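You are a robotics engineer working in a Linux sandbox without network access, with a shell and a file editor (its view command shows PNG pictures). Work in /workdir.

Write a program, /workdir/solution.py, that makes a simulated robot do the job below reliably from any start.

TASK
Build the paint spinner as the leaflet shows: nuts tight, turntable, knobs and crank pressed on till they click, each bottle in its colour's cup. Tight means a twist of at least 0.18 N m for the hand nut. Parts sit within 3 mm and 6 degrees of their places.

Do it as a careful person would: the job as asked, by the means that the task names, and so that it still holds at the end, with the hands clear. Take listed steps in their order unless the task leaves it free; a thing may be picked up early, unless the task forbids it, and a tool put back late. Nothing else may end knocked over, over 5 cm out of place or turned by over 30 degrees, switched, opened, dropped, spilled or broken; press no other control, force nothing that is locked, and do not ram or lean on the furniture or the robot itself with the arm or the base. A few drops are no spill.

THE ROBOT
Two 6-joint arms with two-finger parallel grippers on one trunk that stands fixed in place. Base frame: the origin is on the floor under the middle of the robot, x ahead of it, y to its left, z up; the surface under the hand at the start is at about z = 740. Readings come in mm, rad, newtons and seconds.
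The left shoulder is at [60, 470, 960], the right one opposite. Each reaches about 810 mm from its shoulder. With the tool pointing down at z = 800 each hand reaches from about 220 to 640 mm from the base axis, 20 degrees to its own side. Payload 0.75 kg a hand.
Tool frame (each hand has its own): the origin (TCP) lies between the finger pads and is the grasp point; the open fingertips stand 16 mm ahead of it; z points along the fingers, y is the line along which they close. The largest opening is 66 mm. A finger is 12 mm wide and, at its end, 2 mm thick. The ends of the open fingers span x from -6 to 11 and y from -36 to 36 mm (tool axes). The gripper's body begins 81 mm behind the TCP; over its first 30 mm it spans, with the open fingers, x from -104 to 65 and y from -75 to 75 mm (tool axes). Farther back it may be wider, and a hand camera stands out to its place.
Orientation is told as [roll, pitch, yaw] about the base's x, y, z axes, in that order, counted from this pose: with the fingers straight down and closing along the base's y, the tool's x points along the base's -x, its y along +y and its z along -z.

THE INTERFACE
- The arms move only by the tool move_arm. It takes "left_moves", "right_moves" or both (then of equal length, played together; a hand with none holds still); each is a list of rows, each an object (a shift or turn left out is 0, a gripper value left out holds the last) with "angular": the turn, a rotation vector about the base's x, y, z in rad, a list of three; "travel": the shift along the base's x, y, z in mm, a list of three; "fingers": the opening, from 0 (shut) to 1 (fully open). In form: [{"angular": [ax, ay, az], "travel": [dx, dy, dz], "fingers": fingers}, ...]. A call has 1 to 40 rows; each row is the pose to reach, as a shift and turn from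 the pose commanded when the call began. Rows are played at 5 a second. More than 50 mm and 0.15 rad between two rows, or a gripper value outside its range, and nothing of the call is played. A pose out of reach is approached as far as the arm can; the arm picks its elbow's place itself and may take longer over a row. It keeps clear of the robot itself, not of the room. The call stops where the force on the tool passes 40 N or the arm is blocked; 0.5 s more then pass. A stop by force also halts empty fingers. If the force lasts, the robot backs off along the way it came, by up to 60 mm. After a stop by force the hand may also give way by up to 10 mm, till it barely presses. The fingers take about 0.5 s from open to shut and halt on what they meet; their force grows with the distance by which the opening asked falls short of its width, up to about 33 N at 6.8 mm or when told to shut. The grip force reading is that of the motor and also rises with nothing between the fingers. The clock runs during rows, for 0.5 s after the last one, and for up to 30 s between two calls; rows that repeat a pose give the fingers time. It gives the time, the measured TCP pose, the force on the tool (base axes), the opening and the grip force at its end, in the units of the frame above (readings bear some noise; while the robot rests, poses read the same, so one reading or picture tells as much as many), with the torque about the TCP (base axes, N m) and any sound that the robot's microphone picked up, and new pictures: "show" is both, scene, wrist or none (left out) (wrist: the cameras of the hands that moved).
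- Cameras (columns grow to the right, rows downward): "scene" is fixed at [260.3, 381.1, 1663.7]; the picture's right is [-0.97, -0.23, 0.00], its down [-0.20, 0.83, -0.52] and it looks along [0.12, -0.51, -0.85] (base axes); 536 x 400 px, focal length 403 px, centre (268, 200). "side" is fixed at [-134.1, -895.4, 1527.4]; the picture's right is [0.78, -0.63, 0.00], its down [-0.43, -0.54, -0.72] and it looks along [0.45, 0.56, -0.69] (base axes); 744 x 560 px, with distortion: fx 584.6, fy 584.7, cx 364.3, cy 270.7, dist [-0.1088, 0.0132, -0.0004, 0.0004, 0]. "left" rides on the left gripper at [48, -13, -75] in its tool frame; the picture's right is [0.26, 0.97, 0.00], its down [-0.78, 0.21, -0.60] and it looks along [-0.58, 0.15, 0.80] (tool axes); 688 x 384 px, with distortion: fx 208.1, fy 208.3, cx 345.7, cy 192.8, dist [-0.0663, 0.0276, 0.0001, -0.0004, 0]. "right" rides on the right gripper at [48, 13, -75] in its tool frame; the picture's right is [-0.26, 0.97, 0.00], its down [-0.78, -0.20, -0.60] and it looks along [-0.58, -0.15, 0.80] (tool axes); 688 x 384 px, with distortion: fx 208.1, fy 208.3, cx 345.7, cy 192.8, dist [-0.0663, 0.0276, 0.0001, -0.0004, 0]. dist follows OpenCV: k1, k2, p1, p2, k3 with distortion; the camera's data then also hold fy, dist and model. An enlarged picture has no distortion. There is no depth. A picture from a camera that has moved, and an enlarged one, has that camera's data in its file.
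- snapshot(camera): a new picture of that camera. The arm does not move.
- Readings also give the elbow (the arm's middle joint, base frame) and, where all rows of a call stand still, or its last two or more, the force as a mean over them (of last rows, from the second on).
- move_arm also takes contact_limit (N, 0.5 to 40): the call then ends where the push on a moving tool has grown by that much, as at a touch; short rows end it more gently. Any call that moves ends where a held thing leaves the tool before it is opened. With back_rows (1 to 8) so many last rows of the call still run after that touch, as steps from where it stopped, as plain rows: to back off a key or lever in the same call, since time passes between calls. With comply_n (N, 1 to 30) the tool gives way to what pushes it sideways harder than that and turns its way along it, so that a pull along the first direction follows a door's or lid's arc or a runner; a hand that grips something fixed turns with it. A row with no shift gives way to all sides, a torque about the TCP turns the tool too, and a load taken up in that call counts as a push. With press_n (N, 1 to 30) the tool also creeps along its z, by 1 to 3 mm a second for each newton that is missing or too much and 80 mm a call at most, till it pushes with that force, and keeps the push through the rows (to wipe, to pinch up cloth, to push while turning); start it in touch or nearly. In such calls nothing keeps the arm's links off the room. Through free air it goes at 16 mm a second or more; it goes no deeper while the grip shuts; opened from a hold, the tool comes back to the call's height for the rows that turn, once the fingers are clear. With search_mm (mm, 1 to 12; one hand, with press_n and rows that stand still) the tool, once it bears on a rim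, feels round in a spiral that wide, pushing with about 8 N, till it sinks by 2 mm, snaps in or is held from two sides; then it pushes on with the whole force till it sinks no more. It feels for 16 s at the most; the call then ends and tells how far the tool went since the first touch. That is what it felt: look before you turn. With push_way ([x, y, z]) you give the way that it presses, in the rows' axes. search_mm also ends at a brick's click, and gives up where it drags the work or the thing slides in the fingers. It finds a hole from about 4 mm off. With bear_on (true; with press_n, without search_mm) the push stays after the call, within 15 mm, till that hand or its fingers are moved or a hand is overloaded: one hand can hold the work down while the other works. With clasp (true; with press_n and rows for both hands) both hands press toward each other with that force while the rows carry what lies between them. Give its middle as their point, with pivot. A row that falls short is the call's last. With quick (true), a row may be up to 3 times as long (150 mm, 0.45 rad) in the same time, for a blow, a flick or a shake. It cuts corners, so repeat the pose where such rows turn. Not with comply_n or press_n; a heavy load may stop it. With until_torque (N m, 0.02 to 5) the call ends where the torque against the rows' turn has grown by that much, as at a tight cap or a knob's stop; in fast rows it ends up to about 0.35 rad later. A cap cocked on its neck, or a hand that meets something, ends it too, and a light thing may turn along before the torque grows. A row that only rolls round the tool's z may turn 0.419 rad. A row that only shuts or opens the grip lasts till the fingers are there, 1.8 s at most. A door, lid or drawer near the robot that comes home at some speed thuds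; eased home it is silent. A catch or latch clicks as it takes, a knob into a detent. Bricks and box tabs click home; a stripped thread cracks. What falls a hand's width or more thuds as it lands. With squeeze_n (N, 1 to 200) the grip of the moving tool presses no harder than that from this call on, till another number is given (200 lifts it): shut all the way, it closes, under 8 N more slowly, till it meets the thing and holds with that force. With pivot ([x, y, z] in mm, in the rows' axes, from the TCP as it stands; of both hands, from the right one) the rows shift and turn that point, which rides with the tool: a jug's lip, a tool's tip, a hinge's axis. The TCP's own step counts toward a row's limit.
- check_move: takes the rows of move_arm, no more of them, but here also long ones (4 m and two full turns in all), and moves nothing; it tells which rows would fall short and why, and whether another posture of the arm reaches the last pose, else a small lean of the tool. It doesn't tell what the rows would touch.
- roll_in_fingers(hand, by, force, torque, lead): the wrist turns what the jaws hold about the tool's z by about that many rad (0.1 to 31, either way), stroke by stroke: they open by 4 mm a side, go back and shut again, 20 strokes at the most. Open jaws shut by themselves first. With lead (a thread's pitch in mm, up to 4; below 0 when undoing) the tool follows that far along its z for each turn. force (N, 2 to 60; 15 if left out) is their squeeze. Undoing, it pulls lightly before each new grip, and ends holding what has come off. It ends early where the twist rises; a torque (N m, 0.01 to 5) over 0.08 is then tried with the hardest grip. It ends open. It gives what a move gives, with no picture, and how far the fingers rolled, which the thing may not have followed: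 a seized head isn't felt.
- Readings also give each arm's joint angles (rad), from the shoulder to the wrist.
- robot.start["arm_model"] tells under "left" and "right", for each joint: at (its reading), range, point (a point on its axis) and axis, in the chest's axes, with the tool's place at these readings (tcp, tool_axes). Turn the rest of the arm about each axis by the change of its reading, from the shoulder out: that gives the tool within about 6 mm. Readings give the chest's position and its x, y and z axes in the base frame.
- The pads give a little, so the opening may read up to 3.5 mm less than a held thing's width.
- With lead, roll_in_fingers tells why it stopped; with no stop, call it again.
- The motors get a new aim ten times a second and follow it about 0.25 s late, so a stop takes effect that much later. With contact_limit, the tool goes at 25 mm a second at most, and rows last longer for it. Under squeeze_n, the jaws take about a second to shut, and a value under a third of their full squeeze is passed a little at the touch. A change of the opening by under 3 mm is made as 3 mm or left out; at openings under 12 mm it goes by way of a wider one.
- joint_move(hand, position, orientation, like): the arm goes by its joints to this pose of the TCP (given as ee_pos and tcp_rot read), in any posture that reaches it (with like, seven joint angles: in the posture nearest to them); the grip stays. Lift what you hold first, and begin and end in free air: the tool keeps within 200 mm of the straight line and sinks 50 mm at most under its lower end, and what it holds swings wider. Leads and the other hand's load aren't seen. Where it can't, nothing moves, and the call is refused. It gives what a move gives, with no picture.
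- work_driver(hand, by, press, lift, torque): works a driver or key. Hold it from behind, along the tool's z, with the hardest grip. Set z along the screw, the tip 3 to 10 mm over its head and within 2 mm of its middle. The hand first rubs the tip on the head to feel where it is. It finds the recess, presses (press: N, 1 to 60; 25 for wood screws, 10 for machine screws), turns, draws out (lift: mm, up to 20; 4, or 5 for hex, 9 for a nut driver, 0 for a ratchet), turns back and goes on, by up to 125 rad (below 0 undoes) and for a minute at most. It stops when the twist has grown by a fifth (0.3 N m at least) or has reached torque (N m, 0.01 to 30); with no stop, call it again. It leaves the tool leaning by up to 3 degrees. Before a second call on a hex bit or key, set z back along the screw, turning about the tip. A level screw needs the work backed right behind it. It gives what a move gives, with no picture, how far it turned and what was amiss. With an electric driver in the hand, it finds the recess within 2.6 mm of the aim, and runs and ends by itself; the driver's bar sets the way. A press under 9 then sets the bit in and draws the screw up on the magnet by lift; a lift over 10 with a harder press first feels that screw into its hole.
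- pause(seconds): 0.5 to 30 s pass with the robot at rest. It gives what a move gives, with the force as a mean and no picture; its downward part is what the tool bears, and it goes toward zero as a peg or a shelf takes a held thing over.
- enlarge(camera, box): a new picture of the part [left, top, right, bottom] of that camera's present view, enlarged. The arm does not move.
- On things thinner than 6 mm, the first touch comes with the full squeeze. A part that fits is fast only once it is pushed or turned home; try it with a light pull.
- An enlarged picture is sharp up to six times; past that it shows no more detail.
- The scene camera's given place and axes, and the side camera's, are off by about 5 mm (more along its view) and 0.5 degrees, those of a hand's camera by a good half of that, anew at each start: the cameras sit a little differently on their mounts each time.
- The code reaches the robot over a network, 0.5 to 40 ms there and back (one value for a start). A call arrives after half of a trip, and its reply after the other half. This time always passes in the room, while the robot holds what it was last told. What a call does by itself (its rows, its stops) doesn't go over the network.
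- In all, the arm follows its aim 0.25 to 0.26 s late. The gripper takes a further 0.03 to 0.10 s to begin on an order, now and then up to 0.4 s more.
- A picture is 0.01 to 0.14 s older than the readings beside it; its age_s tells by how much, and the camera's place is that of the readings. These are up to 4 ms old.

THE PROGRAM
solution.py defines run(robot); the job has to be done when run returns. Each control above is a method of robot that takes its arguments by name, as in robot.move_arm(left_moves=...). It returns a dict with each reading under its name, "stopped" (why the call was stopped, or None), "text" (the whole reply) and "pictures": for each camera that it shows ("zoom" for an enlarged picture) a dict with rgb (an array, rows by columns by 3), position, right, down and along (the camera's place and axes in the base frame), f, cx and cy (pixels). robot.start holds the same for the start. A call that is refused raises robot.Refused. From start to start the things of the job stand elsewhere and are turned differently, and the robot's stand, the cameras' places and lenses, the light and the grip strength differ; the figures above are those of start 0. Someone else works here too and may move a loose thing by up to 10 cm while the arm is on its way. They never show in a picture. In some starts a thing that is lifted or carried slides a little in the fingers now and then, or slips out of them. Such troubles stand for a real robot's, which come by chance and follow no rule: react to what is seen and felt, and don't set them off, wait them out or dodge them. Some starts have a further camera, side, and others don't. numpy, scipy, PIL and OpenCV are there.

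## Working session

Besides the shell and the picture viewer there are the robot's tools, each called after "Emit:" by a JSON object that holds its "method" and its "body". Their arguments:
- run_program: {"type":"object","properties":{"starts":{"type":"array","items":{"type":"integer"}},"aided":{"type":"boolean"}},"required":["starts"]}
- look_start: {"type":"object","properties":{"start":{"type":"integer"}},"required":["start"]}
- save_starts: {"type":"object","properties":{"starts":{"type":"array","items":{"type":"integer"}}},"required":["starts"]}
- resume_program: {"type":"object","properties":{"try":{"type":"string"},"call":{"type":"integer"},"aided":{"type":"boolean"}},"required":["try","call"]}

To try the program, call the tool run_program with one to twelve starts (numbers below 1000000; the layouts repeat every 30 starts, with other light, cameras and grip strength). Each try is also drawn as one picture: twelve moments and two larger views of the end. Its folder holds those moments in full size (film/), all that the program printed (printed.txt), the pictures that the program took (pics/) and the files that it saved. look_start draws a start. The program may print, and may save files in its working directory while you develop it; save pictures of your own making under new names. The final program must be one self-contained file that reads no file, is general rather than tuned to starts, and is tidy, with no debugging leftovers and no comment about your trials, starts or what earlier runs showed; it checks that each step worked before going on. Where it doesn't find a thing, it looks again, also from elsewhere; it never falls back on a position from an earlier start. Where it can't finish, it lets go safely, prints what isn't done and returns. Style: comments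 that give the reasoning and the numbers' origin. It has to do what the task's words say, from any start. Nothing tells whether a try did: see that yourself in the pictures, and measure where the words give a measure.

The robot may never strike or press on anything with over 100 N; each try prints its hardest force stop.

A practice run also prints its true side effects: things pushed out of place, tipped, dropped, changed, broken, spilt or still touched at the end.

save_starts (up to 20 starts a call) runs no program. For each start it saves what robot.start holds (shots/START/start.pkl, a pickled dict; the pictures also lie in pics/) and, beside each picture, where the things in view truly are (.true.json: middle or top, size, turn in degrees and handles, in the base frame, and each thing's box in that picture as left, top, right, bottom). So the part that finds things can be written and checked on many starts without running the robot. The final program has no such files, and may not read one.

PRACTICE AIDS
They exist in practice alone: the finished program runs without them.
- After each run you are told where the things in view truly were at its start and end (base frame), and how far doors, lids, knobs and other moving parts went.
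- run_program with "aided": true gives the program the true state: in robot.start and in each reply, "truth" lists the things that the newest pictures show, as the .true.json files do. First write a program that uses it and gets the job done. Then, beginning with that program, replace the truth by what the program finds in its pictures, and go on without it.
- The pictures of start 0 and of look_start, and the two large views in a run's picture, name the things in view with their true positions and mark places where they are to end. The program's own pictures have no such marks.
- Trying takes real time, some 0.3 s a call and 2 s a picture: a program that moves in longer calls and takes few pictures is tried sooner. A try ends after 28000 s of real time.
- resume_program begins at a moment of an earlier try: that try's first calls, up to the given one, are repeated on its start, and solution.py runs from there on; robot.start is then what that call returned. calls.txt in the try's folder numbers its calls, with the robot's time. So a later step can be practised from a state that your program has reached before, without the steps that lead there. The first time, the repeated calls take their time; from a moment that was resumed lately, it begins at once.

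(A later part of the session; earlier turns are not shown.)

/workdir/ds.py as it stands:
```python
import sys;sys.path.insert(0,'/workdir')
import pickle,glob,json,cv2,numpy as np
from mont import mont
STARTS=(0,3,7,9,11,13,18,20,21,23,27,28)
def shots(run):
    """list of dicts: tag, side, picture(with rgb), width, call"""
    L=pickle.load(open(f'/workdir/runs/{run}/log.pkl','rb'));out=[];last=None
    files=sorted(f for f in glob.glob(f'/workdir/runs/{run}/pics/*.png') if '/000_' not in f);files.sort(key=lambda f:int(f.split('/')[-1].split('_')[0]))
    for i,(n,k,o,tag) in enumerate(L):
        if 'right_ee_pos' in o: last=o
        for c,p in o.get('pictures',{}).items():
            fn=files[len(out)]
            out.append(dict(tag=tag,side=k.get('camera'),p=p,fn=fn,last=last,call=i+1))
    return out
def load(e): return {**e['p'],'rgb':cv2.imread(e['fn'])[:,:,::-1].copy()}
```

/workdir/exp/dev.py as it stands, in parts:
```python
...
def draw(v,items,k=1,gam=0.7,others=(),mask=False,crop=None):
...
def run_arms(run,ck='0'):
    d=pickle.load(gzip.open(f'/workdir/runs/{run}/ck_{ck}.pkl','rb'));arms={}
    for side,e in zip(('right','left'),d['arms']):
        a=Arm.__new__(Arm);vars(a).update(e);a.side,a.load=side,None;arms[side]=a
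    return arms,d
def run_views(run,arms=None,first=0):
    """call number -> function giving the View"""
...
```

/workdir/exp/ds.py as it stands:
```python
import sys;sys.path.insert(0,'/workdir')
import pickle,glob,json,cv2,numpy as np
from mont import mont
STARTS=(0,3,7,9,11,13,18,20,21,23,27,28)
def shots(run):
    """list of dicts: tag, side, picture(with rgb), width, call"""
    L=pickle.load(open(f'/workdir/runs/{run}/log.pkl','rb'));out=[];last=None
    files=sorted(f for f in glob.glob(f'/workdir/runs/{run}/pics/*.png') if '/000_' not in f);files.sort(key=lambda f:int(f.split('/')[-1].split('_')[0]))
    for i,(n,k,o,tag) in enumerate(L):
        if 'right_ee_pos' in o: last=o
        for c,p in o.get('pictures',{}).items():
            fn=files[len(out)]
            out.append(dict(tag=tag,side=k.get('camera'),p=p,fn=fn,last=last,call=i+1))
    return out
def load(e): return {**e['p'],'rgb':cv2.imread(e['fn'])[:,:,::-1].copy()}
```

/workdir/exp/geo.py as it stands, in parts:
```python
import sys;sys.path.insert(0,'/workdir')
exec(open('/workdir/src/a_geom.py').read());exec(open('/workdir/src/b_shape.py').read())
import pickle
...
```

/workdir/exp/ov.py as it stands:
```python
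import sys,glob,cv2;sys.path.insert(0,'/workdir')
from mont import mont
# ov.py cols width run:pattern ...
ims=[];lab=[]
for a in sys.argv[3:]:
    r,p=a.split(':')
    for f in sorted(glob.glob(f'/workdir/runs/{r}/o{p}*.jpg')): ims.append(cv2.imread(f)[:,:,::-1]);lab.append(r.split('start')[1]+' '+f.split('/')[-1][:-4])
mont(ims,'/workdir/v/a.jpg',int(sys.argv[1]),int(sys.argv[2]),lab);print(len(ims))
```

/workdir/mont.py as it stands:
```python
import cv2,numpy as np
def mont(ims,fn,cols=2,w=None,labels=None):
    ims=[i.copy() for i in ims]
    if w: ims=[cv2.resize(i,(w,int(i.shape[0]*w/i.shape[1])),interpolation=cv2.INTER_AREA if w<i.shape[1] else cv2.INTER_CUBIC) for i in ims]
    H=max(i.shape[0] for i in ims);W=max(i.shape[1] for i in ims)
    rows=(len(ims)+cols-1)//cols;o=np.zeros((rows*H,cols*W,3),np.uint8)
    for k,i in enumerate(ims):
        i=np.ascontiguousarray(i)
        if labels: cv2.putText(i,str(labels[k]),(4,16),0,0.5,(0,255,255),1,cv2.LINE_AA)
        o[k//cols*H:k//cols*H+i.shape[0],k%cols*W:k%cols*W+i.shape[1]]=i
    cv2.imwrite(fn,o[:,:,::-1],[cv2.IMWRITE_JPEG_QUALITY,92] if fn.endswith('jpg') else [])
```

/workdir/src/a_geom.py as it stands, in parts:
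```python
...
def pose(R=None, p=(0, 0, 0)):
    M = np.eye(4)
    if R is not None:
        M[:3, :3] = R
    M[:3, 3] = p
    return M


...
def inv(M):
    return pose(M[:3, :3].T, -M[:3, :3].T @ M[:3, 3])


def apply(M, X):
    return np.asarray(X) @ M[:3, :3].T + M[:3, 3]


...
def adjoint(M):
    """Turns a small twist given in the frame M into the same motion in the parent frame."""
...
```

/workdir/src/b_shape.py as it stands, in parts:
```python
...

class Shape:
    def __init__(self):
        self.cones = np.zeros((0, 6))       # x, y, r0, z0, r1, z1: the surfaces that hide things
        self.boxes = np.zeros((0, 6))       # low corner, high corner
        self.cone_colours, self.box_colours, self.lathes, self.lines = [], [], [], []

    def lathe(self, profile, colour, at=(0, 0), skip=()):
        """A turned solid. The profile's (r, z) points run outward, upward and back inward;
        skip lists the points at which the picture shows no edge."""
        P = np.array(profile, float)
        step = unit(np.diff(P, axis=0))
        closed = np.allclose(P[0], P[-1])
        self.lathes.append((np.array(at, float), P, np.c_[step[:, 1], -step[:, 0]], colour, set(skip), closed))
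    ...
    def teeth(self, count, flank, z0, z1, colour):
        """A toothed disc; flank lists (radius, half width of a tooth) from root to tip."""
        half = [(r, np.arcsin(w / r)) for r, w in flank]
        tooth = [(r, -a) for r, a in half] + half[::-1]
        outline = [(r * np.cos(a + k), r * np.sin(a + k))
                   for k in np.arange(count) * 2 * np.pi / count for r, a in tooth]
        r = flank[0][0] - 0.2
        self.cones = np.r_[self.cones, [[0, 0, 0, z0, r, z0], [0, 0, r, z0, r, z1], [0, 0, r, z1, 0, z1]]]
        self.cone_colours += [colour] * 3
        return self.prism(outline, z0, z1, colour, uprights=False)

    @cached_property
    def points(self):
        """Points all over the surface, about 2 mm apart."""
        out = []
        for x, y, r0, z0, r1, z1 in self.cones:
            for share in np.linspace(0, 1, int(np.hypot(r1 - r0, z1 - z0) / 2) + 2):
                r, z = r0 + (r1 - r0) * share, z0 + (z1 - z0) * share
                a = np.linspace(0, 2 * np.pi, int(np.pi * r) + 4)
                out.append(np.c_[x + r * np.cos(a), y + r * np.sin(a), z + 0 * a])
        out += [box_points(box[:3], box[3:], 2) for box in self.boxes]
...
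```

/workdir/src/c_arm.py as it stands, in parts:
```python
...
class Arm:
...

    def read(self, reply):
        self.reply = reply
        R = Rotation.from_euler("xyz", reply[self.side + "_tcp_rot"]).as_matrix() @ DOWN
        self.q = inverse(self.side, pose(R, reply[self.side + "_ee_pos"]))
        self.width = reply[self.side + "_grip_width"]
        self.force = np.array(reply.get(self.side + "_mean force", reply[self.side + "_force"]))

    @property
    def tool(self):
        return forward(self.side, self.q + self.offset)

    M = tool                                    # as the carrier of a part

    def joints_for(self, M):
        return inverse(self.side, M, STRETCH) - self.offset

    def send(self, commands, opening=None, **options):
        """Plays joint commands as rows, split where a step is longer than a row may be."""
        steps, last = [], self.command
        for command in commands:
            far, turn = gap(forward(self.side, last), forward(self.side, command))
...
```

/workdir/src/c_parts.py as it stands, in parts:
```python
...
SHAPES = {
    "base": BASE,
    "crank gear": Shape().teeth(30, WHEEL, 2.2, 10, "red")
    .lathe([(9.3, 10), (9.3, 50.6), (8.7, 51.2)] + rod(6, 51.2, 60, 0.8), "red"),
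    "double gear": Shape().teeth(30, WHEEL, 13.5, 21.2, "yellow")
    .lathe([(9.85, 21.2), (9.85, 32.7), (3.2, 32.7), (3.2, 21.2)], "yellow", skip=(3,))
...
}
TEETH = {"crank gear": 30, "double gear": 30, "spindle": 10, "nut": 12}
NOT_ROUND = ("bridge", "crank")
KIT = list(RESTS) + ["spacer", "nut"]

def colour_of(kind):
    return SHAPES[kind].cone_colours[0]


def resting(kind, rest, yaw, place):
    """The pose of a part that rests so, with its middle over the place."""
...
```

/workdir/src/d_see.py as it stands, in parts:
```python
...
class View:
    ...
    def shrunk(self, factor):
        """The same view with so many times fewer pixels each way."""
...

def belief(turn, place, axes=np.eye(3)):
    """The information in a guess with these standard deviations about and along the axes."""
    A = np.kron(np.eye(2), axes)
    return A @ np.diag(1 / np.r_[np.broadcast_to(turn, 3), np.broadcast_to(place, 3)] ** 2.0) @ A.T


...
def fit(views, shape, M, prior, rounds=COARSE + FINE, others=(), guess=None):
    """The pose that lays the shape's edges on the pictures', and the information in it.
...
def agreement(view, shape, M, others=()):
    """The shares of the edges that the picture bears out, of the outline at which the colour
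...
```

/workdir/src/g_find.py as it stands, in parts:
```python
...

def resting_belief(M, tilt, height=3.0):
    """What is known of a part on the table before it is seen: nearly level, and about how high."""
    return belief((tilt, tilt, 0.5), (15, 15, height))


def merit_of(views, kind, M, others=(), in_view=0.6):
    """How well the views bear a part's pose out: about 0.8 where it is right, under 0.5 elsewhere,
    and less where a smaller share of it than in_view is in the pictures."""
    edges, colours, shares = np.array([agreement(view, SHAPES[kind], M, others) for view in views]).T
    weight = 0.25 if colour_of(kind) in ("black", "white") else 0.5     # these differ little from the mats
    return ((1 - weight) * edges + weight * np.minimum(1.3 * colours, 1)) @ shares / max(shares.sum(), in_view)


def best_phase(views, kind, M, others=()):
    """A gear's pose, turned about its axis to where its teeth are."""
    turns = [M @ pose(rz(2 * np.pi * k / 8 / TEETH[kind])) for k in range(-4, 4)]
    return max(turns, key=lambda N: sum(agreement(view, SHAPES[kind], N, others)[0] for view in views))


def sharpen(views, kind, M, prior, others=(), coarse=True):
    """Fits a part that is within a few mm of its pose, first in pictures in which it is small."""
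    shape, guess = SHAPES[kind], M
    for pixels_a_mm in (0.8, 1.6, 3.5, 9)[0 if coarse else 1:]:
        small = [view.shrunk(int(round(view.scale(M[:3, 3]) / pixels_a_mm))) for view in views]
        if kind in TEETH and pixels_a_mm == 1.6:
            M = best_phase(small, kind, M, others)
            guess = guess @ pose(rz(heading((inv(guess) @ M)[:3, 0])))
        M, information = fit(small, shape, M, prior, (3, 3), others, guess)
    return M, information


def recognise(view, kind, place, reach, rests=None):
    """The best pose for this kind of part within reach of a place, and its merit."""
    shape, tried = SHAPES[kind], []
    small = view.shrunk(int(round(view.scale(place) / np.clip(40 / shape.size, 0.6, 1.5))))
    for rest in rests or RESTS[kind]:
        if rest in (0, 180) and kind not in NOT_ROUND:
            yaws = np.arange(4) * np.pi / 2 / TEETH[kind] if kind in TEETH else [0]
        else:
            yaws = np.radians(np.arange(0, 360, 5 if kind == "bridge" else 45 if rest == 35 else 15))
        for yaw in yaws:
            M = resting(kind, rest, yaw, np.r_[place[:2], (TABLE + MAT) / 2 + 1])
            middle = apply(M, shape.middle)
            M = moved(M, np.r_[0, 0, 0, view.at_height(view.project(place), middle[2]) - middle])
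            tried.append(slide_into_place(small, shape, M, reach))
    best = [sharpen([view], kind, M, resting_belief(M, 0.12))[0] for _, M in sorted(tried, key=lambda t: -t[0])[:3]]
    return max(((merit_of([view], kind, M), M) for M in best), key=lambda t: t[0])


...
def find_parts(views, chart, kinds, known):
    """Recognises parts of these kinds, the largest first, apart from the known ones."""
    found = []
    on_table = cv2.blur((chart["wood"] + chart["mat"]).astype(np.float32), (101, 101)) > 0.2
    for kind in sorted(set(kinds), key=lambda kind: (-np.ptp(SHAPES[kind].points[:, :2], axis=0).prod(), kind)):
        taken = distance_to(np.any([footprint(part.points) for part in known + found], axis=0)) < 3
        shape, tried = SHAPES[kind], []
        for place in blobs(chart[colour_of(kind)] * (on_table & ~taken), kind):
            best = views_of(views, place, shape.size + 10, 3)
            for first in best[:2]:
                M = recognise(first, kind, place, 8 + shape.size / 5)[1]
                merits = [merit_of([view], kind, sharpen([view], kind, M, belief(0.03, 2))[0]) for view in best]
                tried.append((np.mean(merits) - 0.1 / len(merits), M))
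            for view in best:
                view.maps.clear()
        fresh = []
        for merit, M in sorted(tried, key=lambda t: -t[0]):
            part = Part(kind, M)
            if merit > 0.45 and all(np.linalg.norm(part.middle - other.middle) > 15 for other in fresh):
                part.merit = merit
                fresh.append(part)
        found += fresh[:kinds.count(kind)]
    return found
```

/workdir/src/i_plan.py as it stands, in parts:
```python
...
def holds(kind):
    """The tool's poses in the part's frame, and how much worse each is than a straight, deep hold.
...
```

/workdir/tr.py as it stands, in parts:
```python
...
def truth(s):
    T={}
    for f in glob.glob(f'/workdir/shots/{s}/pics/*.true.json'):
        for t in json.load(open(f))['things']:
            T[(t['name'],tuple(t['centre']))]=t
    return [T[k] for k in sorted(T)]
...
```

```bash
cd /workdir && cat runs/012_start24/printed.txt | tr -d "'" | cut -c1-420; cat tr.py; python3 -c "
from tr import *
for s in (24,5,1):
    t=truth(s)
    for k in t:
        if 'nut' in str(k) or 'grip' in str(k): print(s,k if not isinstance(t,dict) else (k,t[k]))
" | cut -c1-300
```

```text
[ 352. -242.  740.] 370.4699717925867
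down [5.0/2, 2.6/2, 0.8/2, -0.8/2, -1.9/4, -1.9/10, -2.0/15, -2.0/21, -2.0/25, -2.0/30, -2.1/34, -2.0/1, -2.0/3, -2.0/7]
up [-2.0/7, -2.0/7, -2.0/6, -2.0/3, -2.0/-1, -2.0/-2, -2.0/-3, -0.5/-3, 0.8/-3, 3.2/-3, 5.5/-3, 7.2/-3, 9.4/-3, 10.6/-3, 13.2/-3, 15.1/-3, 17.4/-3, 18.7/-3, 20.4/-3, 22.2/-3, 24.0/-3, 25.8/-3, 27.9/-3, 30.0/-3]
p5 -2.0/7 t 213.4 [-0.7 -0.9 -2. ] [-0.55 -0.57  6.92] -2.0/5 [-2.1/1, -2.0/-1, -1.9/-2, -2.0/-3, -1.4/-3, 0.1/-3, 2.6/-3, 4.2/-3, 6.7/-3, 7.9/-3, 9.8/-3, 12.0/-3, 14.0/-3, 16.2/-3, 18.4/-3, 20.4/-3]
p15 -1.9/15 t 241.0 [ 1.  -0.7 -1.9] [-4.32 -2.81 15.27] -1.9/17 [-1.9/17, -1.9/17, -1.9/14, -1.9/10, -1.9/4, -2.1/-1, -2.1/-1, -1.8/-2, -2.1/-3, -0.2/-3, 1.8/-3, 3.6/-3, 5.3/-3, 7.2/-3, 9.7/-3, 10.9/-3]
p28 -1.8/9 t 267.2 [ 3.5  1.4 -1.8] [-1.65 -1.83  9.41] -1.6/-1 [-1.8/-3, -1.7/-3, -0.5/-3, 2.3/-3, 4.0/-3, 6.3/-3, 8.4/-3, 10.5/-3, 12.3/-3, 13.5/-3, 15.9/-3, 17.9/-3, 19.8/-3, 21.8/-3, 23.7/-3, 25.4/-3]
search -1.6/10 t 309.4 [ 2.3  0.9 -1.6] [-1.7  -2.12 10.1 ] -1.6/8 [-1.9/6, -2.1/3, -2.2/1, -1.9/0, -1.8/-1, -1.9/-2, -1.4/-3, 0.5/-3, 2.7/-3, 4.7/-3, 6.8/-3, 8.7/-3, 10.8/-3, 12.4/-3, 14.6/-3, 16.8/-3]
bear -1.9/16 t 337.3 [-0.7 -0.3 -1.9] [-4.08 -3.02 16.43] -1.9/21 [-1.9/20, -1.9/20, -1.9/16, -1.9/11, -1.7/2, -1.9/-1, -1.9/-1, -2.1/-2, -2.1/-2, -1.4/-3, 0.1/-3, 3.3/-3, 4.9/-3, 7.1/-3, 8.9/-3, 9.9/-3]
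limit stopped in row 12 (right hand): the force on the tool changed by as much as was asked; the commanded pose now lies on the rows line, as far along as the tool got [ 3.   1.2 -2. ] [-2.1 -1.9  6.7] -2.0/6 [-2.0/6, -2.0/1, -1.9/-2, -1.9/-3, -0.9/-3, 1.6/-2, 4.0/-3, 5.1/-3, 7.3/-3, 9.6/-2, 11.8/-3, 12.7/-3, 14.9/-3, 16.6/-3, 19.2/-3, 20.2/-3]
import json,glob,pickle,numpy as np
def truth(s):
    T={}
    for f in glob.glob(f'/workdir/shots/{s}/pics/*.true.json'):
        for t in json.load(open(f))['things']:
            T[(t['name'],tuple(t['centre']))]=t
    return [T[k] for k in sorted(T)]
def start(s): return pickle.load(open(f'/workdir/shots/{s}/start.pkl','rb'))
24 {'name': 'crank grip', 'centre': [389.0, -659.0, 754.0], 'size': [16.0, 16.0, 28.0], 'yaw': -123.0, 'tilt': 90, 'foot_top_z': [746.0, 762.0]}
24 {'name': 'hand nut', 'centre': [344.0, -591.0, 753.0], 'size': [26.0, 26.0, 15.0], 'yaw': 48.0, 'tilt': 0, 'foot_top_z': [746.0, 761.0]}
24 {'name': 'hand nut', 'centre': [348.0, -34.0, 753.0], 'size': [26.0, 26.0, 15.0], 'yaw': 88.0, 'tilt': 0, 'foot_top_z': [746.0, 761.0], 'box': [287, 51, 307, 73]}
5 {'name': 'crank grip', 'centre': [407.0, -606.0, 754.0], 'size': [16.0, 16.0, 28.0], 'yaw': -8.0, 'tilt': 90, 'foot_top_z': [746.0, 762.0], 'box': [-1161, -275, -879, -140]}
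5 {'name': 'hand nut', 'centre': [283.0, -514.0, 753.0], 'size': [26.0, 26.0, 15.0], 'yaw': -104.0, 'tilt': 0, 'foot_top_z': [746.0, 761.0], 'box': [-1475, -705, -1349, -609]}
5 {'name': 'hand nut', 'centre': [305.0, -37.0, 753.0], 'size': [26.0, 26.0, 15.0], 'yaw': 60.0, 'tilt': 0, 'foot_top_z': [746.0, 761.0], 'box': [248, 55, 266, 75]}
1 {'name': 'crank grip', 'centre': [253.0, -613.0, 754.0], 'size': [16.0, 16.0, 28.0], 'yaw': -136.0, 'tilt': 90, 'foot_top_z': [746.0, 762.0]}
1 {'name': 'hand nut', 'centre': [283.0, -509.0, 753.0], 'size': [26.0, 26.0, 15.0], 'yaw': 98.0, 'tilt': 0, 'foot_top_z': [746.0, 761.0]}
1 {'name': 'hand nut', 'centre': [357.0, -16.0, 753.0], 'size': [26.0, 26.0, 15.0], 'yaw': -9.0, 'tilt': 0, 'foot_top_z': [746.0, 761.0], 'box': [280, 65, 300, 86]}
```

```bash
cd /workdir && rm -f v/a.jpg && python3 exp/ov.py 3 520 013_start24:0322 013_start24:0325 013_start24:0333 013_start24:0339 013_start24:0351 013_start24:0382
```

```text
6
```

View /workdir/v/a.jpg

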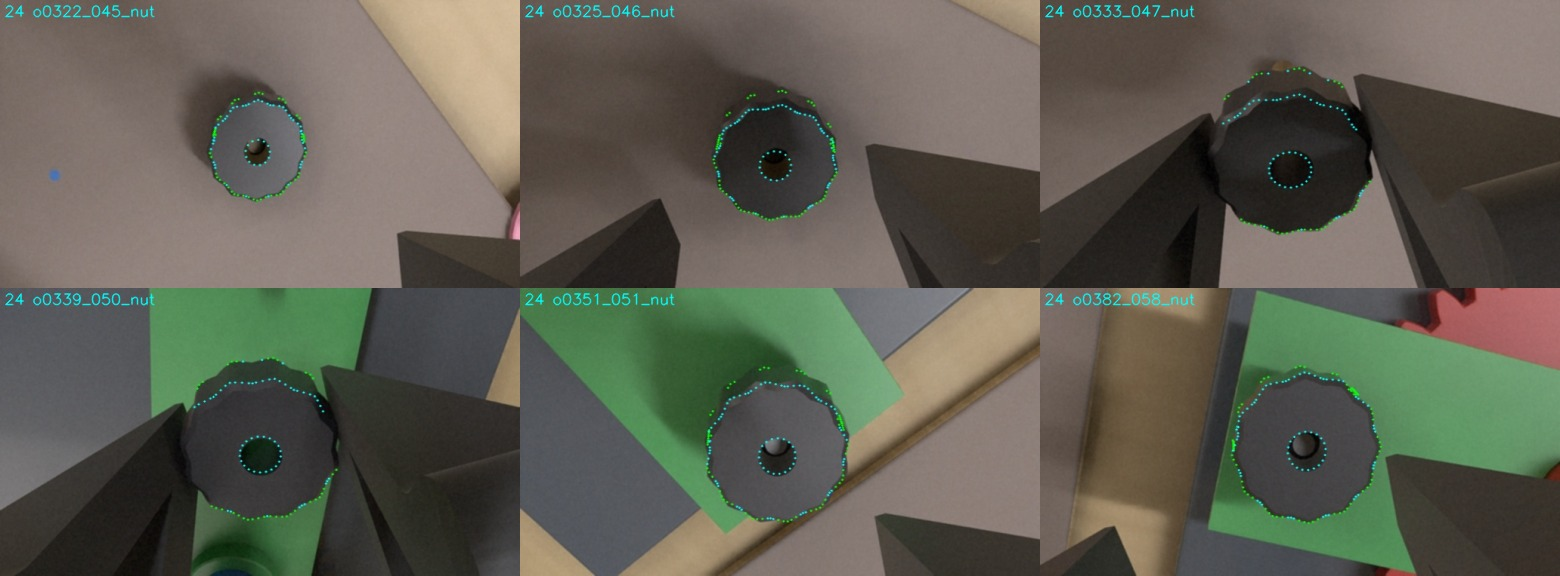

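```bash
cd /workdir && cat exp/dev.py; sed -n '/CHECKPOINT 8/,$p' runs/013_start5/log.txt | grep -E 'see guard|fingers|plan' | cut -c1-200; cat runs/013_start5/pics/396_zoom.json | head -c 600; ls runs/013_start5/pics | tail -24 | tr '\n' ' '; sed -n 390,400p runs/013_start5/calls.txt | cut -c1-150
```

```text
import sys,time;sys.path.insert(0,'/workdir')
from ds import *
from tr import truth,start
for _f in open('/workdir/src/ORDER').read().split(): exec(compile(open('/workdir/'+_f).read(),'/workdir/'+_f,'exec'))
np.set_printoptions(precision=2,suppress=True,linewidth=200)
TOLD={'right':from_twist(np.array([-0.4483,-0.5822,1.7594,47.30,13.20,-72.98])),'left':from_twist(np.array([-0.5436,-0.4182,1.2642,48.07,-13.10,-75.38]))}
class FA:
    joints_for=Arm.joints_for
    def __init__(s,side): s.side=side;s.offset=np.zeros(6);s.told_mount=TOLD[side];s.mount=TOLD[side].copy();s.width=66;s.mount_doubt=5;s.balance=np.ones(3,np.float32)/255
def mkview(e,arms):
    a=arms[e['side']];a.width=e['last'][e['side']+'_grip_width'];a.q=inverse(a.side,camera_pose(e['p'])@inv(a.told_mount));return View(load(e),a)
def draw(v,items,k=1,gam=0.7,others=(),mask=False,crop=None):
    im=cv2.resize((np.clip(v.rgb/255.,0,1)**gam*255).astype(np.uint8),None,fx=k,fy=k,interpolation=cv2.INTER_CUBIC)
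    if mask:
        cs,_=cv2.findContours(cv2.resize(v.hidden,None,fx=k,fy=k),cv2.RETR_LIST,cv2.CHAIN_APPROX_SIMPLE);cv2.drawContours(im,cs,-1,(255,0,255),1)
    for sh,M in items:
        E=Edges(v,sh,M,others,spacing=5/k)
        for u,o in zip(E.uv,E.outline): cv2.circle(im,tuple(np.round(((u+0.5)*k-0.5)*16).astype(int)),10,(0,255,0) if o else (0,255,255),-1,cv2.LINE_AA,4)
    if crop is not None:
        c=(v.project(items[0][1][:3,3]+items[0][1][:3,2]*crop[1])*k);h=crop[0]*v.scale(items[0][1][:3,3])*k
        im=cv2.getRectSubPix(im,(int(2*h),int(2*h)),tuple(map(float,c)))
    return im
def calibrated(s):
    c=pickle.load(open('/workdir/exp/cal9.pkl','rb'))[s];arms={h:FA(h) for h in TOLD}
    for h in arms: arms[h].offset,arms[h].mount=c[h];arms[h].mount_doubt=1.5;arms[h].balance=c['balance'][h]
    return arms,c['base']
WOOD=np.array([160,135,98],np.float32)
def wood_of(S,h):
    W=[]
    for e in S:
        if e['side']==h and e['tag']=='cal':
            im=load(e)['rgb'][::4,::4];H,Sa,V=cv2.split(cv2.cvtColor(im.astype(np.float32)/255,cv2.COLOR_RGB2HSV));m=(H>22)&(H<60)&(Sa>0.25)&(Sa<0.65)&(V>0.3)
            W.append(np.median(im[m],0))
    return np.median(W,0)
def balanced(arms,S):
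    for h,a in arms.items(): a.balance=(WOOD/wood_of(S,h)/255).astype(np.float32)
_C={}
def closeups(tag,starts=STARTS):
    """(start, view, truth thing) for each close-up of this part"""
    out=[]
    for s in starts:
        if s not in _C: _C[s]=(calibrated(s),shots(f'009_start{s}'),truth(s))
        (arms,base),S,T=_C[s]
        for e in S:
            if e['tag']==tag:
                v=mkview(e,arms);c=[t for t in T if t['name']==tag]
                t=min(c,key=lambda t:np.linalg.norm(v.project(np.array(t['centre'],float))-v.size/2)) if c else None
                out.append((s,v,t))
    return out
def cut(v,X,half,px=340,gam=0.8):
    c=v.project(np.array(X,float));h=half*v.scale(np.array(X,float));k=px/2/h
    im=(np.clip(v.rgb*v.arm.balance,0,1)**gam*255).astype(np.uint8)
    return cv2.warpAffine(im,np.array([[k,0,px/2-k*c[0]],[0,k,px/2-k*c[1]]]),(px,px),flags=cv2.INTER_CUBIC)
from scipy.spatial import cKDTree
REST=belief((0.004,0.004,1),(30,30,0.5))
def refine(build,p,items,names,rounds=5,L=3):
    """items: [view,M,guess,prior]; joint refinement of dimensions and poses"""
    for rd in range(rounds):
        sh=build(p);H=np.eye(len(names))/2.**2;g=np.zeros(len(names));alt=[build({**p,k:p[k]+0.01}) for k in names];back=[]
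        for it in items:
            v,M,G,prior=it[:4];oth=it[4] if len(it)>4 else ()
            G=G.copy()
            M,_=fit([v],sh,M,prior,(L,),oth,guess=G);it[1]=M;E=Edges(v,sh,M,oth,spacing=4)
            if len(E.X)<8: back.append(None);continue
            r,w=E.by_gradient(v,L);w=w/(1+(r/(0.4*L))**2)**2/0.7**2/max(w.sum()/100,1);eye=apply(inv(M),v.eye);X=apply(inv(M),E.X);D=[]
            for a in alt:
                XB=a.edges(eye,4/v.scale(M[:3,3]))[0];dd,j=cKDTree(XB).query(X);Y=np.where(dd[:,None]<0.05,XB[j],X)
                D.append(((v.project(apply(M,Y))-E.uv)*E.normal).sum(1)/0.01)
            D=np.array(D).T;J=E.slopes(v,M[:3,3]);A=J.T@(J*w[:,None])+prior;B=J.T@(D*w[:,None]);c=J.T@(w*r)-prior@difference(M,G)
            H+=D.T@(D*w[:,None])-B.T@np.linalg.solve(A,B);g+=D.T@(w*r)-B.T@np.linalg.solve(A,c);back.append((A,B,c))
        d=np.linalg.solve(H,g)
        for it,b in zip(items,back):
            if b: it[1]=moved(it[1],np.linalg.solve(b[0],b[2]-b[1]@d))
        p={**p,**{k:p[k]+x for k,x in zip(names,d)}}
    sd=np.sqrt(np.diag(np.linalg.inv(H)))
    print(','.join('%s=%.2f'%(k,p[k])+('?' if s>0.2 else '') for k,s in zip(names,sd)),' agree',np.mean([agreement(it[0],sh,it[1]) for it in items],0))
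    return p
def phase(v,sh,M,count,steps=8):
    c=[M@pose(rz(k*2*np.pi/count/steps)) for k in range(steps)];return max(c,key=lambda N:sum(agreement(v,sh,N)[:2]))
def sheetof(items,sh,idx,half,z,px=380,fn='v/a.jpg',cols=4):
    ims=[]
    for i in idx:
        v,M=items[i][:2];k=px/2/half/v.scale(M[:3,3]);ims.append(cv2.resize(draw(v,[(sh,M)],k,0.8,crop=(half,z)),(px,px)))
    if fn: mont(ims,fn,cols)
    return ims
KIND={'crank gear':'crank gear','double gear':'double gear','spindle gear':'spindle','spacer':'spacer','gear bridge':'bridge','hand nut':'nut','splash guard':'guard','paper dish':'dish','crank':'crank','crank grip':'grip'}
import gzip,json,glob
def run_arms(run,ck='0'):
    d=pickle.load(gzip.open(f'/workdir/runs/{run}/ck_{ck}.pkl','rb'));arms={}
    for side,e in zip(('right','left'),d['arms']):
        a=Arm.__new__(Arm);vars(a).update(e);a.side,a.load=side,None;arms[side]=a
    return arms,d
def run_views(run,arms=None,first=0):
    """call number -> function giving the View"""
    arms=arms or run_arms(run,sorted(glob.glob(f'/workdir/runs/{run}/ck_*'))[0].split('ck_')[1][:-4])[0]
    L=pickle.load(open(f'/workdir/runs/{run}/log.pkl','rb'));out={};last=None
    files=sorted((f for f in glob.glob(f'/workdir/runs/{run}/pics/*zoom*.png')),key=lambda f:int(f.split('/')[-1].split('_')[0]))
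    E=[i for i,e in enumerate(L) if e[0]=='enlarge'];files=files[len(files)-len(E):]
    for i,f in zip(E,files):
        w=[e[2] for e in L[:i] if e[0]!='enlarge'];side=L[i][1]['camera']
        def mk(f=f,side=side,w=w[-1][side+'_grip_width'] if w else 66):
            p=json.load(open(f[:-4]+'.json'));p['rgb']=cv2.imread(f)[:,:,::-1].copy();a=arms[side];a.width=w
            a.q=inverse(side,camera_pose(p)@inv(a.told_mount));return View(p,a)
        out[i+1+first]=mk
    return out
# 384 674s see guard inspect 0.98 d [0.05 0.19 0.  ] [-0.96  0.28 -0.81] at [591.4   84.56 741.09] tilt 0.45
# 384 674s plan guard 2.54 left 0.31 9.50 [-72.19   5.49  36.96] [438.  30. 746.]
# 387 680s see guard take 0.95 d [-0.25 -0.05  0.33] [-0.38 -1.75  0.52] at [591.16  82.77 741.5 ] tilt 0.28
393 687s l fingers<take r1 [0. 0. 0.] p[518.7  86.6 779.1] F[-4.  3.  1.] M[0.11 0.16 0.04] w2.2 g33 {'squeeze_n': 30}  
# 396 690s see guard check_load 0.55 d [-1.59  1.26 -0.22] [-2.27 -1.97  1.35] at [588.1   82.06 778.08] tilt 2.39
# 399 694s see guard check_load 0.55 d [-0.06  0.02 -0.01] [-0.38 -0.29  0.16] at [437.    28.27 774.01] tilt 0.20
405 702s l fingers<let_go r1 [0. 0. 0.] p[373.1  -2.6 776.4] F[-1.  0.  3.] M[0.12 0.08 0.  ] w15.1 g0   
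# 409 708s see guard inspect 0.98 d [ 0.19  0.28 -0.02] [ 0.53 -0.82 -3.52] at [437.89  27.29 742.96] tilt 0.24
# 409 708s plan guard 0.01 right 0.12 9.50 [-24.94 -67.97  36.96] None
# 414 724s see guard take 0.87 d [-0.25  0.31  0.5 ] [ 1.3  -1.7   2.88] at [439.23  25.58 745.78] tilt 0.51
420 731s r fingers<take r1 [0. 0. 0.] p[449.9 -45.4 782.2] F[1. 1. 2.] M[-0.01 -0.12  0.06] w2.2 g33 {'squeeze_n': 30}  
# 423 734s see guard check_load 0.18 d [0. 0. 0.] [0. 0. 0.] at [436.94  23.86 780.96] tilt 1.08
# 428 739s see guard check_load 0.09 d [0. 0. 0.] [0. 0. 0.] at [ 461.42 -275.05  869.02] tilt 1.62
405_zoom.json 405_zoom.png 422_zoom.json 422_zoom.png 427_zoom.json 427_zoom.png 430_zoom.json 430_zoom.png 440_zoom.json 440_zoom.png 443_zoom.json 443_zoom.png 453_zoom.json 453_zoom.png 459_zoom.json 459_zoom.png 468_zoom.json 468_zoom.png 471_zoom.json 471_zoom.png 472_zoom.json 472_zoom.png 473_zoom.json 473_zoom.png 390 682.7 s move_arm
391 684.0 s move_arm
392 686.1 s move_arm
393 687.1 s move_arm
394 688.6 s move_arm
395 689.9 s move_arm
396 689.9 s enlarge
397 693.0 s move_arm
398 693.8 s move_arm
399 693.8 s enlarge
400 695.4 s move_armcat: runs/013_start5/pics/396_zoom.json: No such file or directory
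```

```bash
cd /workdir && cp -r src src_013 && python3 - <<'E'
import re
def sub(f,a,b,n=1):
    s=open(f).read();assert s.count(a)>=1,(f,a);s=s.replace(a,b) if n==0 else s.replace(a,b,n);open(f,'w').write(s)
f='src/b_shape.py'
sub(f,"""class Shape:
    def __init__(self):
""","""class Shape:
    tooth_count = 0

    def __init__(self):
""")
sub(f,"""        self.cone_colours += [colour] * 3
        return self.prism""","""        self.cone_colours += [colour] * 3
        self.tooth_count = count
        return self.prism""")
sub(f,"""    @cached_property
    def points(self):""","""    @property
    def colour(self):
        return self.cone_colours[0]

    @cached_property
    def points(self):""")
s=open(f).read()+'''

class Group(Shape):
    """Shapes that move as one, each with its pose in the group's frame."""
    colour = None

    def __init__(self, members):
        self.members = members

    @cached_property
    def points(self):
        return np.concatenate([apply(M, shape.points) for shape, M in self.members])

    def edges(self, eye, spacing):
        out = []
        for shape, M in self.members:
            X, along, outward, colours = shape.edges(apply(inv(M), eye), spacing)
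            out.append((apply(M, X), along @ M[:3, :3].T, outward @ M[:3, :3].T, colours))
        return tuple(np.concatenate(column) for column in zip(*out))

    def hit(self, eye, rays, colours=None):
        return np.min([shape.hit(apply(inv(M), eye), rays @ M[:3, :3], colours) for shape, M in self.members], axis=0)
'''
open(f,'w').write(s)
f='src/c_parts.py'
sub(f,'''TEETH = {"crank gear": 30, "double gear": 30, "spindle": 10, "nut": 12}\n''','')
sub(f,'''def colour_of(kind):
    return SHAPES[kind].cone_colours[0]


''','')
f='src/d_see.py'
sub(f,'''def belief(turn, place, axes=np.eye(3)):
    """The information in a guess with these standard deviations about and along the axes."""
    A = np.kron(np.eye(2), axes)
''','''def belief(turn, place, axes=np.eye(3), pivot=(0, 0, 0)):
    """The information in a guess with these standard deviations about and along the axes, which
    pass through a pivot at that offset from the shape's origin."""
    A = adjoint(pose(None, -np.array(pivot))).T @ np.kron(np.eye(2), axes)
''')
f='src/g_find.py'
s=open(f).read()
s=s.replace("def merit_of(views, kind, M,","def merit_of(views, shape, M,").replace("agreement(view, SHAPES[kind], M, others) for view in views]).T","agreement(view, shape, M, others) for view in views]).T")
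s=s.replace('0.25 if colour_of(kind) in','0.25 if shape.colour in')
s=s.replace("def best_phase(views, kind, M,","def best_phase(views, shape, M,").replace("k / 8 / TEETH[kind]","k / 8 / shape.tooth_count").replace("agreement(view, SHAPES[kind], N, others)","agreement(view, shape, N, others)")
s=s.replace("def sharpen(views, kind, M, prior, others=(), coarse=True):","def sharpen(views, shape, M, prior, others=()):").replace("    shape, guess = SHAPES[kind], M\n","    guess = M\n").replace("[0 if coarse else 1:]","")
s=s.replace("if kind in TEETH and pixels_a_mm","if shape.tooth_count and pixels_a_mm").replace("best_phase(small, kind,","best_phase(small, shape,")
s=s.replace("        M, information = fit(small, shape, M, prior, (3, 3), others, guess)\n    return M, information","        M = fit(small, shape, M, prior, (3, 3), others, guess)[0]\n    return M")
s=s.replace("/ TEETH[kind] if kind in TEETH else","/ shape.tooth_count if shape.tooth_count else")
s=s.replace("sharpen([view], kind, M, resting_belief(M, 0.12))[0]","sharpen([view], shape, M, resting_belief(0.12))").replace("merit_of([view], kind, M), M)","merit_of([view], shape, M), M)")
s=s.replace("merit_of([view], kind, sharpen([view], kind, M, belief(0.03, 2))[0])","merit_of([view], shape, sharpen([view], shape, M, belief(0.03, 2)))")
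s=s.replace("chart[colour_of(kind)]","chart[shape.colour]").replace("def resting_belief(M, tilt,","def resting_belief(tilt,")
open(f,'w').write(s)
E
grep -n "TEETH\|colour_of\|resting_belief\|sharpen\|merit_of" src/*.py | grep -v "^src/g_find" | cut -c1-170
cat > exp/w1.py <<'E'
from dev import *
ims=[]
for run,calls in (('013_start5',(396,423,428)),('013_start24',(399,405)),('013_start1',(415,421))):
    arms,d=run_arms(run,'8');V=run_views(run,arms)
    L=open(f'/workdir/runs/{run}/log.txt').read()
    for n in calls:
        v=V[n]();sh=SHAPES['guard'];G=holds('guard')[0]
        best=[]
        for g in G:
            M0=v.tool@inv(g)
            s=v.shrunk(4);best.append((agreement(s,sh,M0)[1],g))
        g=max(best,key=lambda b:b[0])[1];M0=v.tool@inv(g)
        pr=belief((0.1,0.1,0.1),(3,1,3),v.tool[:3,:3],v.tool[:3,3]-M0[:3,3])
        M=fit([v],sh,M0,pr,(40,24,12,6))[0];M=fit([v],sh,M,pr,(4,3,2),guess=M0)[0]
        T=inv(v.tool);a=T@M;a0=T@M0
        print(run,n,v.size,'%.2f'%merit_of([v],sh,M,(),0.2),'axis',np.degrees(np.arcsin(a[:2,2])),'was',np.degrees(np.arcsin(a0[:2,2])),'centre',a[:3,3],a0[:3,3],'tcp in part r,z',np.hypot(*inv(a)[:2,3]).round(1),inv(a)[2,3].round(1))
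        ims.append(draw(v,[(sh,M)]))
mont(ims,'/workdir/v/a.jpg',3,520)
E
rm -f v/a.jpg; cd exp && python3 w1.py
```

```text
src/j_bench.py:42:            chart = colour_chart(views, {colour_of(kind) for kind in KIT} | {"wood", "mat"})
src/j_bench.py:69:        M = sharpen(views, part.kind, M, prior, others)[0]
src/j_bench.py:70:        merit = merit_of(views, part.kind, M, others, 0.2)
src/j_bench.py:136:        merit = self.see([view], part, resting_belief(part.M, 0.12), 15)
src/j_bench.py:149:        M = sharpen([view], part.kind, M, resting_belief(M, 0.004), self.in_front(part))[0]
src/j_bench.py:150:        if merit_of([view], part.kind, M, self.in_front(part)) > merit - 0.04:
src/k_hands.py:32:        if self.see([view], part, resting_belief(part.M, 0.01 if part.shape.size < 80 else 0.03), 14) < GOOD_FIT:
src/k_hands.py:116:            if merit_of(views[:1], "base", M, others, 0.2) < GOOD_FIT:
src/k_hands.py:129:        return seat @ pose(rz(wrap(wanted - turn_of(seat), 2 * np.pi / TEETH[step.kind])))
013_start5 396 [688 382] 0.99 axis [-0.12  9.45] was [-0.   9.5] centre [-0.84 63.9  48.34] [ 1.  65.3 48.4] tcp in part r,z 71.0 37.2
013_start5 423 [688 382] 0.63 axis [-1.19 16.53] was [-9.86  9.5 ] centre [-1.85 59.55 60.47] [ 8.88 65.3  47.71] tcp in part r,z 74.3 41.0
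013_start5 428 [688 382] 0.17 axis [-40.73  11.08] was [-49.07   9.5 ] centre [31.45 63.42 37.68] [35.78 65.3  32.18] tcp in part r,z 71.7 35.9
013_start24 399 [688 382] 0.39 axis [-57.53   9.05] was [-58.67   9.5 ] centre [37.27 64.81 24.06] [40.32 65.3  25.7 ] tcp in part r,z 71.0 33.6
013_start24 405 [688 382] 0.59 axis [-55.04   5.87] was [-58.67   9.5 ] centre [34.21 64.71 16.13] [40.32 65.3  25.7 ] tcp in part r,z 68.5 30.5
013_start1 415 [688 382] 0.37 axis [-43.83  -7.04] was [-39.34  -9.5 ] centre [ 31.43 -66.39  37.25] [ 30.18 -65.3   37.78] tcp in part r,z 71.9 40.1
013_start1 421 [688 382] 0.68 axis [-48.89  -5.04] was [-39.34  -9.5 ] centre [ 36.08 -69.07  27.47] [ 30.18 -65.3   37.78] tcp in part r,z 72.8 39.0
```

View /workdir/v/a.jpg

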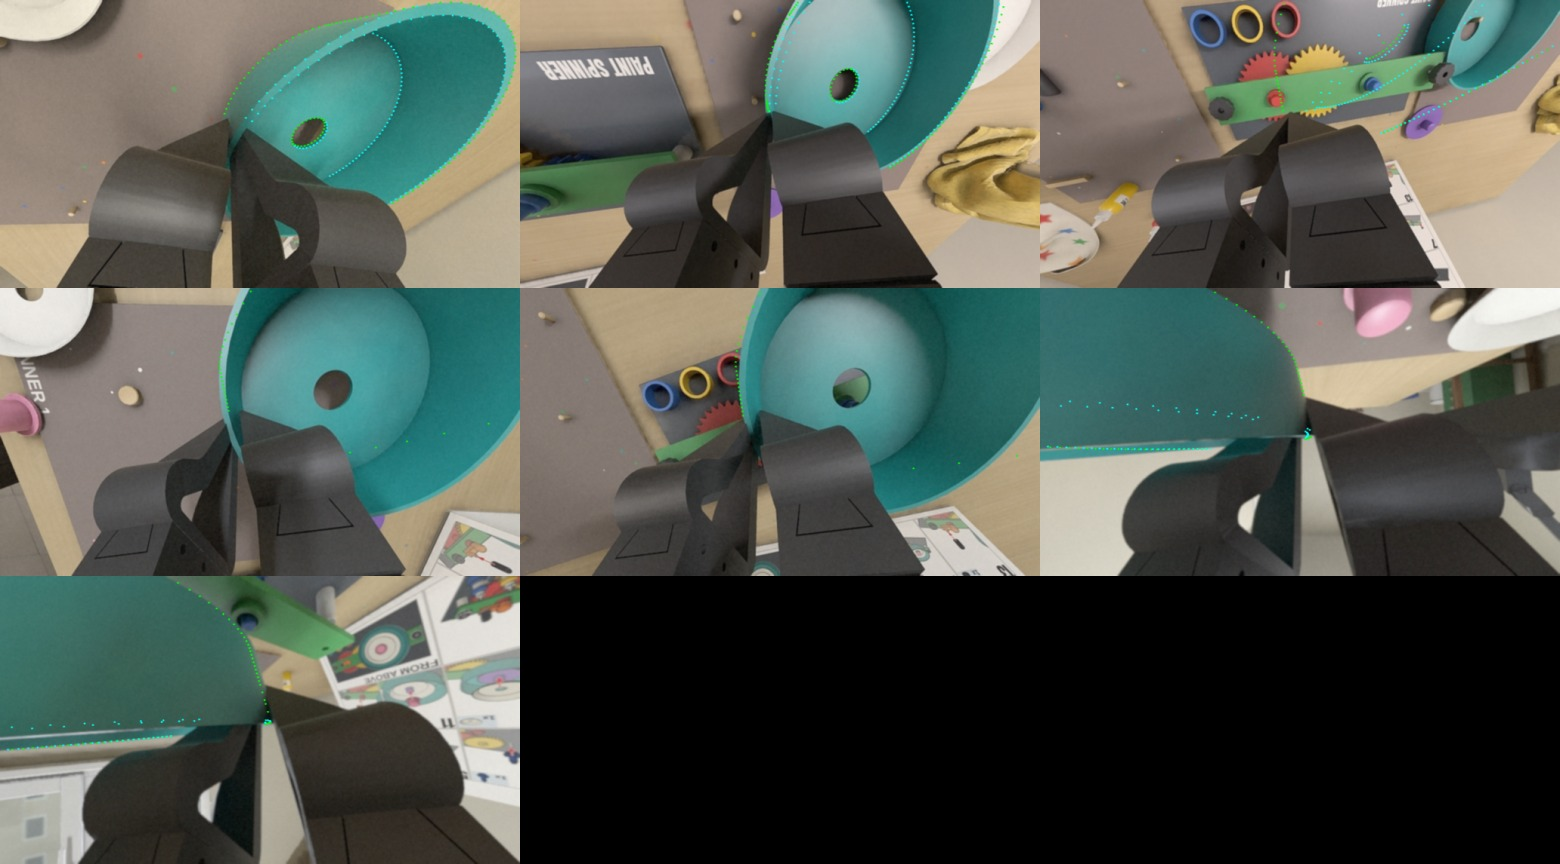

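```bash
cd /workdir && awk '$1>=416 && $1<=428 || $1>=391 && $1<=398' runs/013_start5/log.txt | cut -c1-330; awk '$1>=394 && $1<=405' runs/013_start24/log.txt | cut -c1-200
```

```text
391 684s l approach<take r4 [  3.5  -2.  -22.7] p[516.   88.6 804.3] F[-5.  5.  1.] M[0.06 0.08 0.  ] w15.4 g0   
392 686s l take r8 [  4.4   0.6 -25.6] p[517.8  87.3 779. ] F[-5.  4.  1.] M[0.08 0.06 0.  ] w15.4 g0   
393 687s l fingers<take r1 [0. 0. 0.] p[518.7  86.6 779.1] F[-4.  3.  1.] M[0.11 0.16 0.04] w2.2 g33 {'squeeze_n': 30}  
394 689s l take r5 [ 4.2 -3.5 34.1] p[519.4  86.4 786.1] F[ 2. -2. -3.] M[0.09 0.12 0.  ] w2.2 g33   
395 690s l take r4 [-2.4  0.4 32. ] p[518.2  87.6 814.7] F[ 0. -1. -3.] M[-0.04 -0.06  0.01] w2.2 g33   
397 693s l swing_to<travel r11 [-154.5  -89.    -9.5] p[373.   -1.  813.5] F[ 4. -7. -3.] M[-0.06  0.09  0.04] w2.2 g32   
398 694s l travel<set_down r1 [ -1.8   3.6 -32.7] p[373.1  -2.5 808.6] F[ 0. -1.  0.] M[0.08 0.1  0.01] w2.2 g33   
416 726s r approach<take r5 [ 2.4  2.  -7.7] p[453.7 -50.2 804.9] F[-4. -4.  1.] M[-0.04  0.07  0.01] w15.4 g0   
417 727s r approach<take r1 [ 0.8 -0.1 30.5] p[453.6 -50.9 813.8] F[ 5.  5. -1.] M[-0.03 -0.09  0.01] w15.4 g0   
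418 728s r approach<take r5 [ -2.9   3.5 -28.1] p[454.2 -48.6 806.8] F[-5. -5.  1.] M[ 0.   -0.07  0.04] w15.4 g0   
419 730s r take r7 [ -5.4   0.1 -28.2] p[450.6 -45.8 782.1] F[1. 0. 1.] M[-0.06  0.06  0.01] w15.4 g0   
420 731s r fingers<take r1 [0. 0. 0.] p[449.9 -45.4 782.2] F[1. 1. 2.] M[-0.01 -0.12  0.06] w2.2 g33 {'squeeze_n': 30}  
421 732s r take r5 [ 5.6  5.8 35.3] p[448.9 -46.4 786.6] F[ 1.  1. -3.] M[ 0.01 -0.04 -0.03] w2.2 g33   
422 734s r take r4 [-0.6 -1.9 31.9] p[448.1 -46.7 817.5] F[ 0. -0. -4.] M[ 0.02 -0.07 -0.01] w2.2 g33   
424 736s r travel<bring_over r4 [-2.9 -2.9 72.6] p[447.7 -46.4 894.3] F[-0. -1. -1.] M[0.01 0.01 0.02] w0.0 g23  stopped in row 4 (right hand): the held thing left the tool; the commanded pose is now the measured one 
425 739s r swing_to<travel r11 [  12.7 -299.9   11.3] p[ 466.3 -347.3  904. ] F[ 4.  0. -1.] M[-0.01  0.1   0.04] w0.0 g23   
394 654s r approach<take r4 [  2.5  -3.1 -28.8] p[483.5  33.4 802.4] F[-6. -6.  1.] M[-0.09  0.12  0.01] w15.0 g0   
395 656s r take r8 [  3.5   1.3 -25.3] p[487.6  35.  777.5] F[-6. -6.  1.] M[-0.08  0.04  0.03] w15.0 g0   
396 657s r fingers<take r1 [0. 0. 0.] p[488.   35.2 777.4] F[-4. -5.  1.] M[-0.14  0.1   0.02] w3.3 g33 {'squeeze_n': 30}  
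397 658s r take r5 [ 4.2  5.2 37.1] p[487.8  35.4 782.3] F[ 5.  6. -3.] M[-0.08  0.11 -0.01] w3.3 g34   
398 660s r take r4 [-1.1 -1.5 32. ] p[487.   36.  811.5] F[ 0.  2. -4.] M[ 0.07  0.02 -0.01] w3.3 g32   
400 662s r travel<bring_over r5 [-4.9 -6.2 81.3] p[484.8  33.8 895.8] F[ 5.  7. -1.] M[-0.12  0.12  0.  ] w3.3 g33   
401 667s r swing_to<travel r20 [  26.4 -397.8  -21.2] p[ 515.8 -358.   893.2] F[ 5.  1. -2.] M[-0.06 -0.1  -0.06] w3.0 g33   
402 668s r travel<bring_over r2 [ -1.6   1.6 -47.9] p[ 515.  -358.3  865.3] F[-0. -0.  1.] M[-0.08  0.06  0.  ] w3.0 g33   
```

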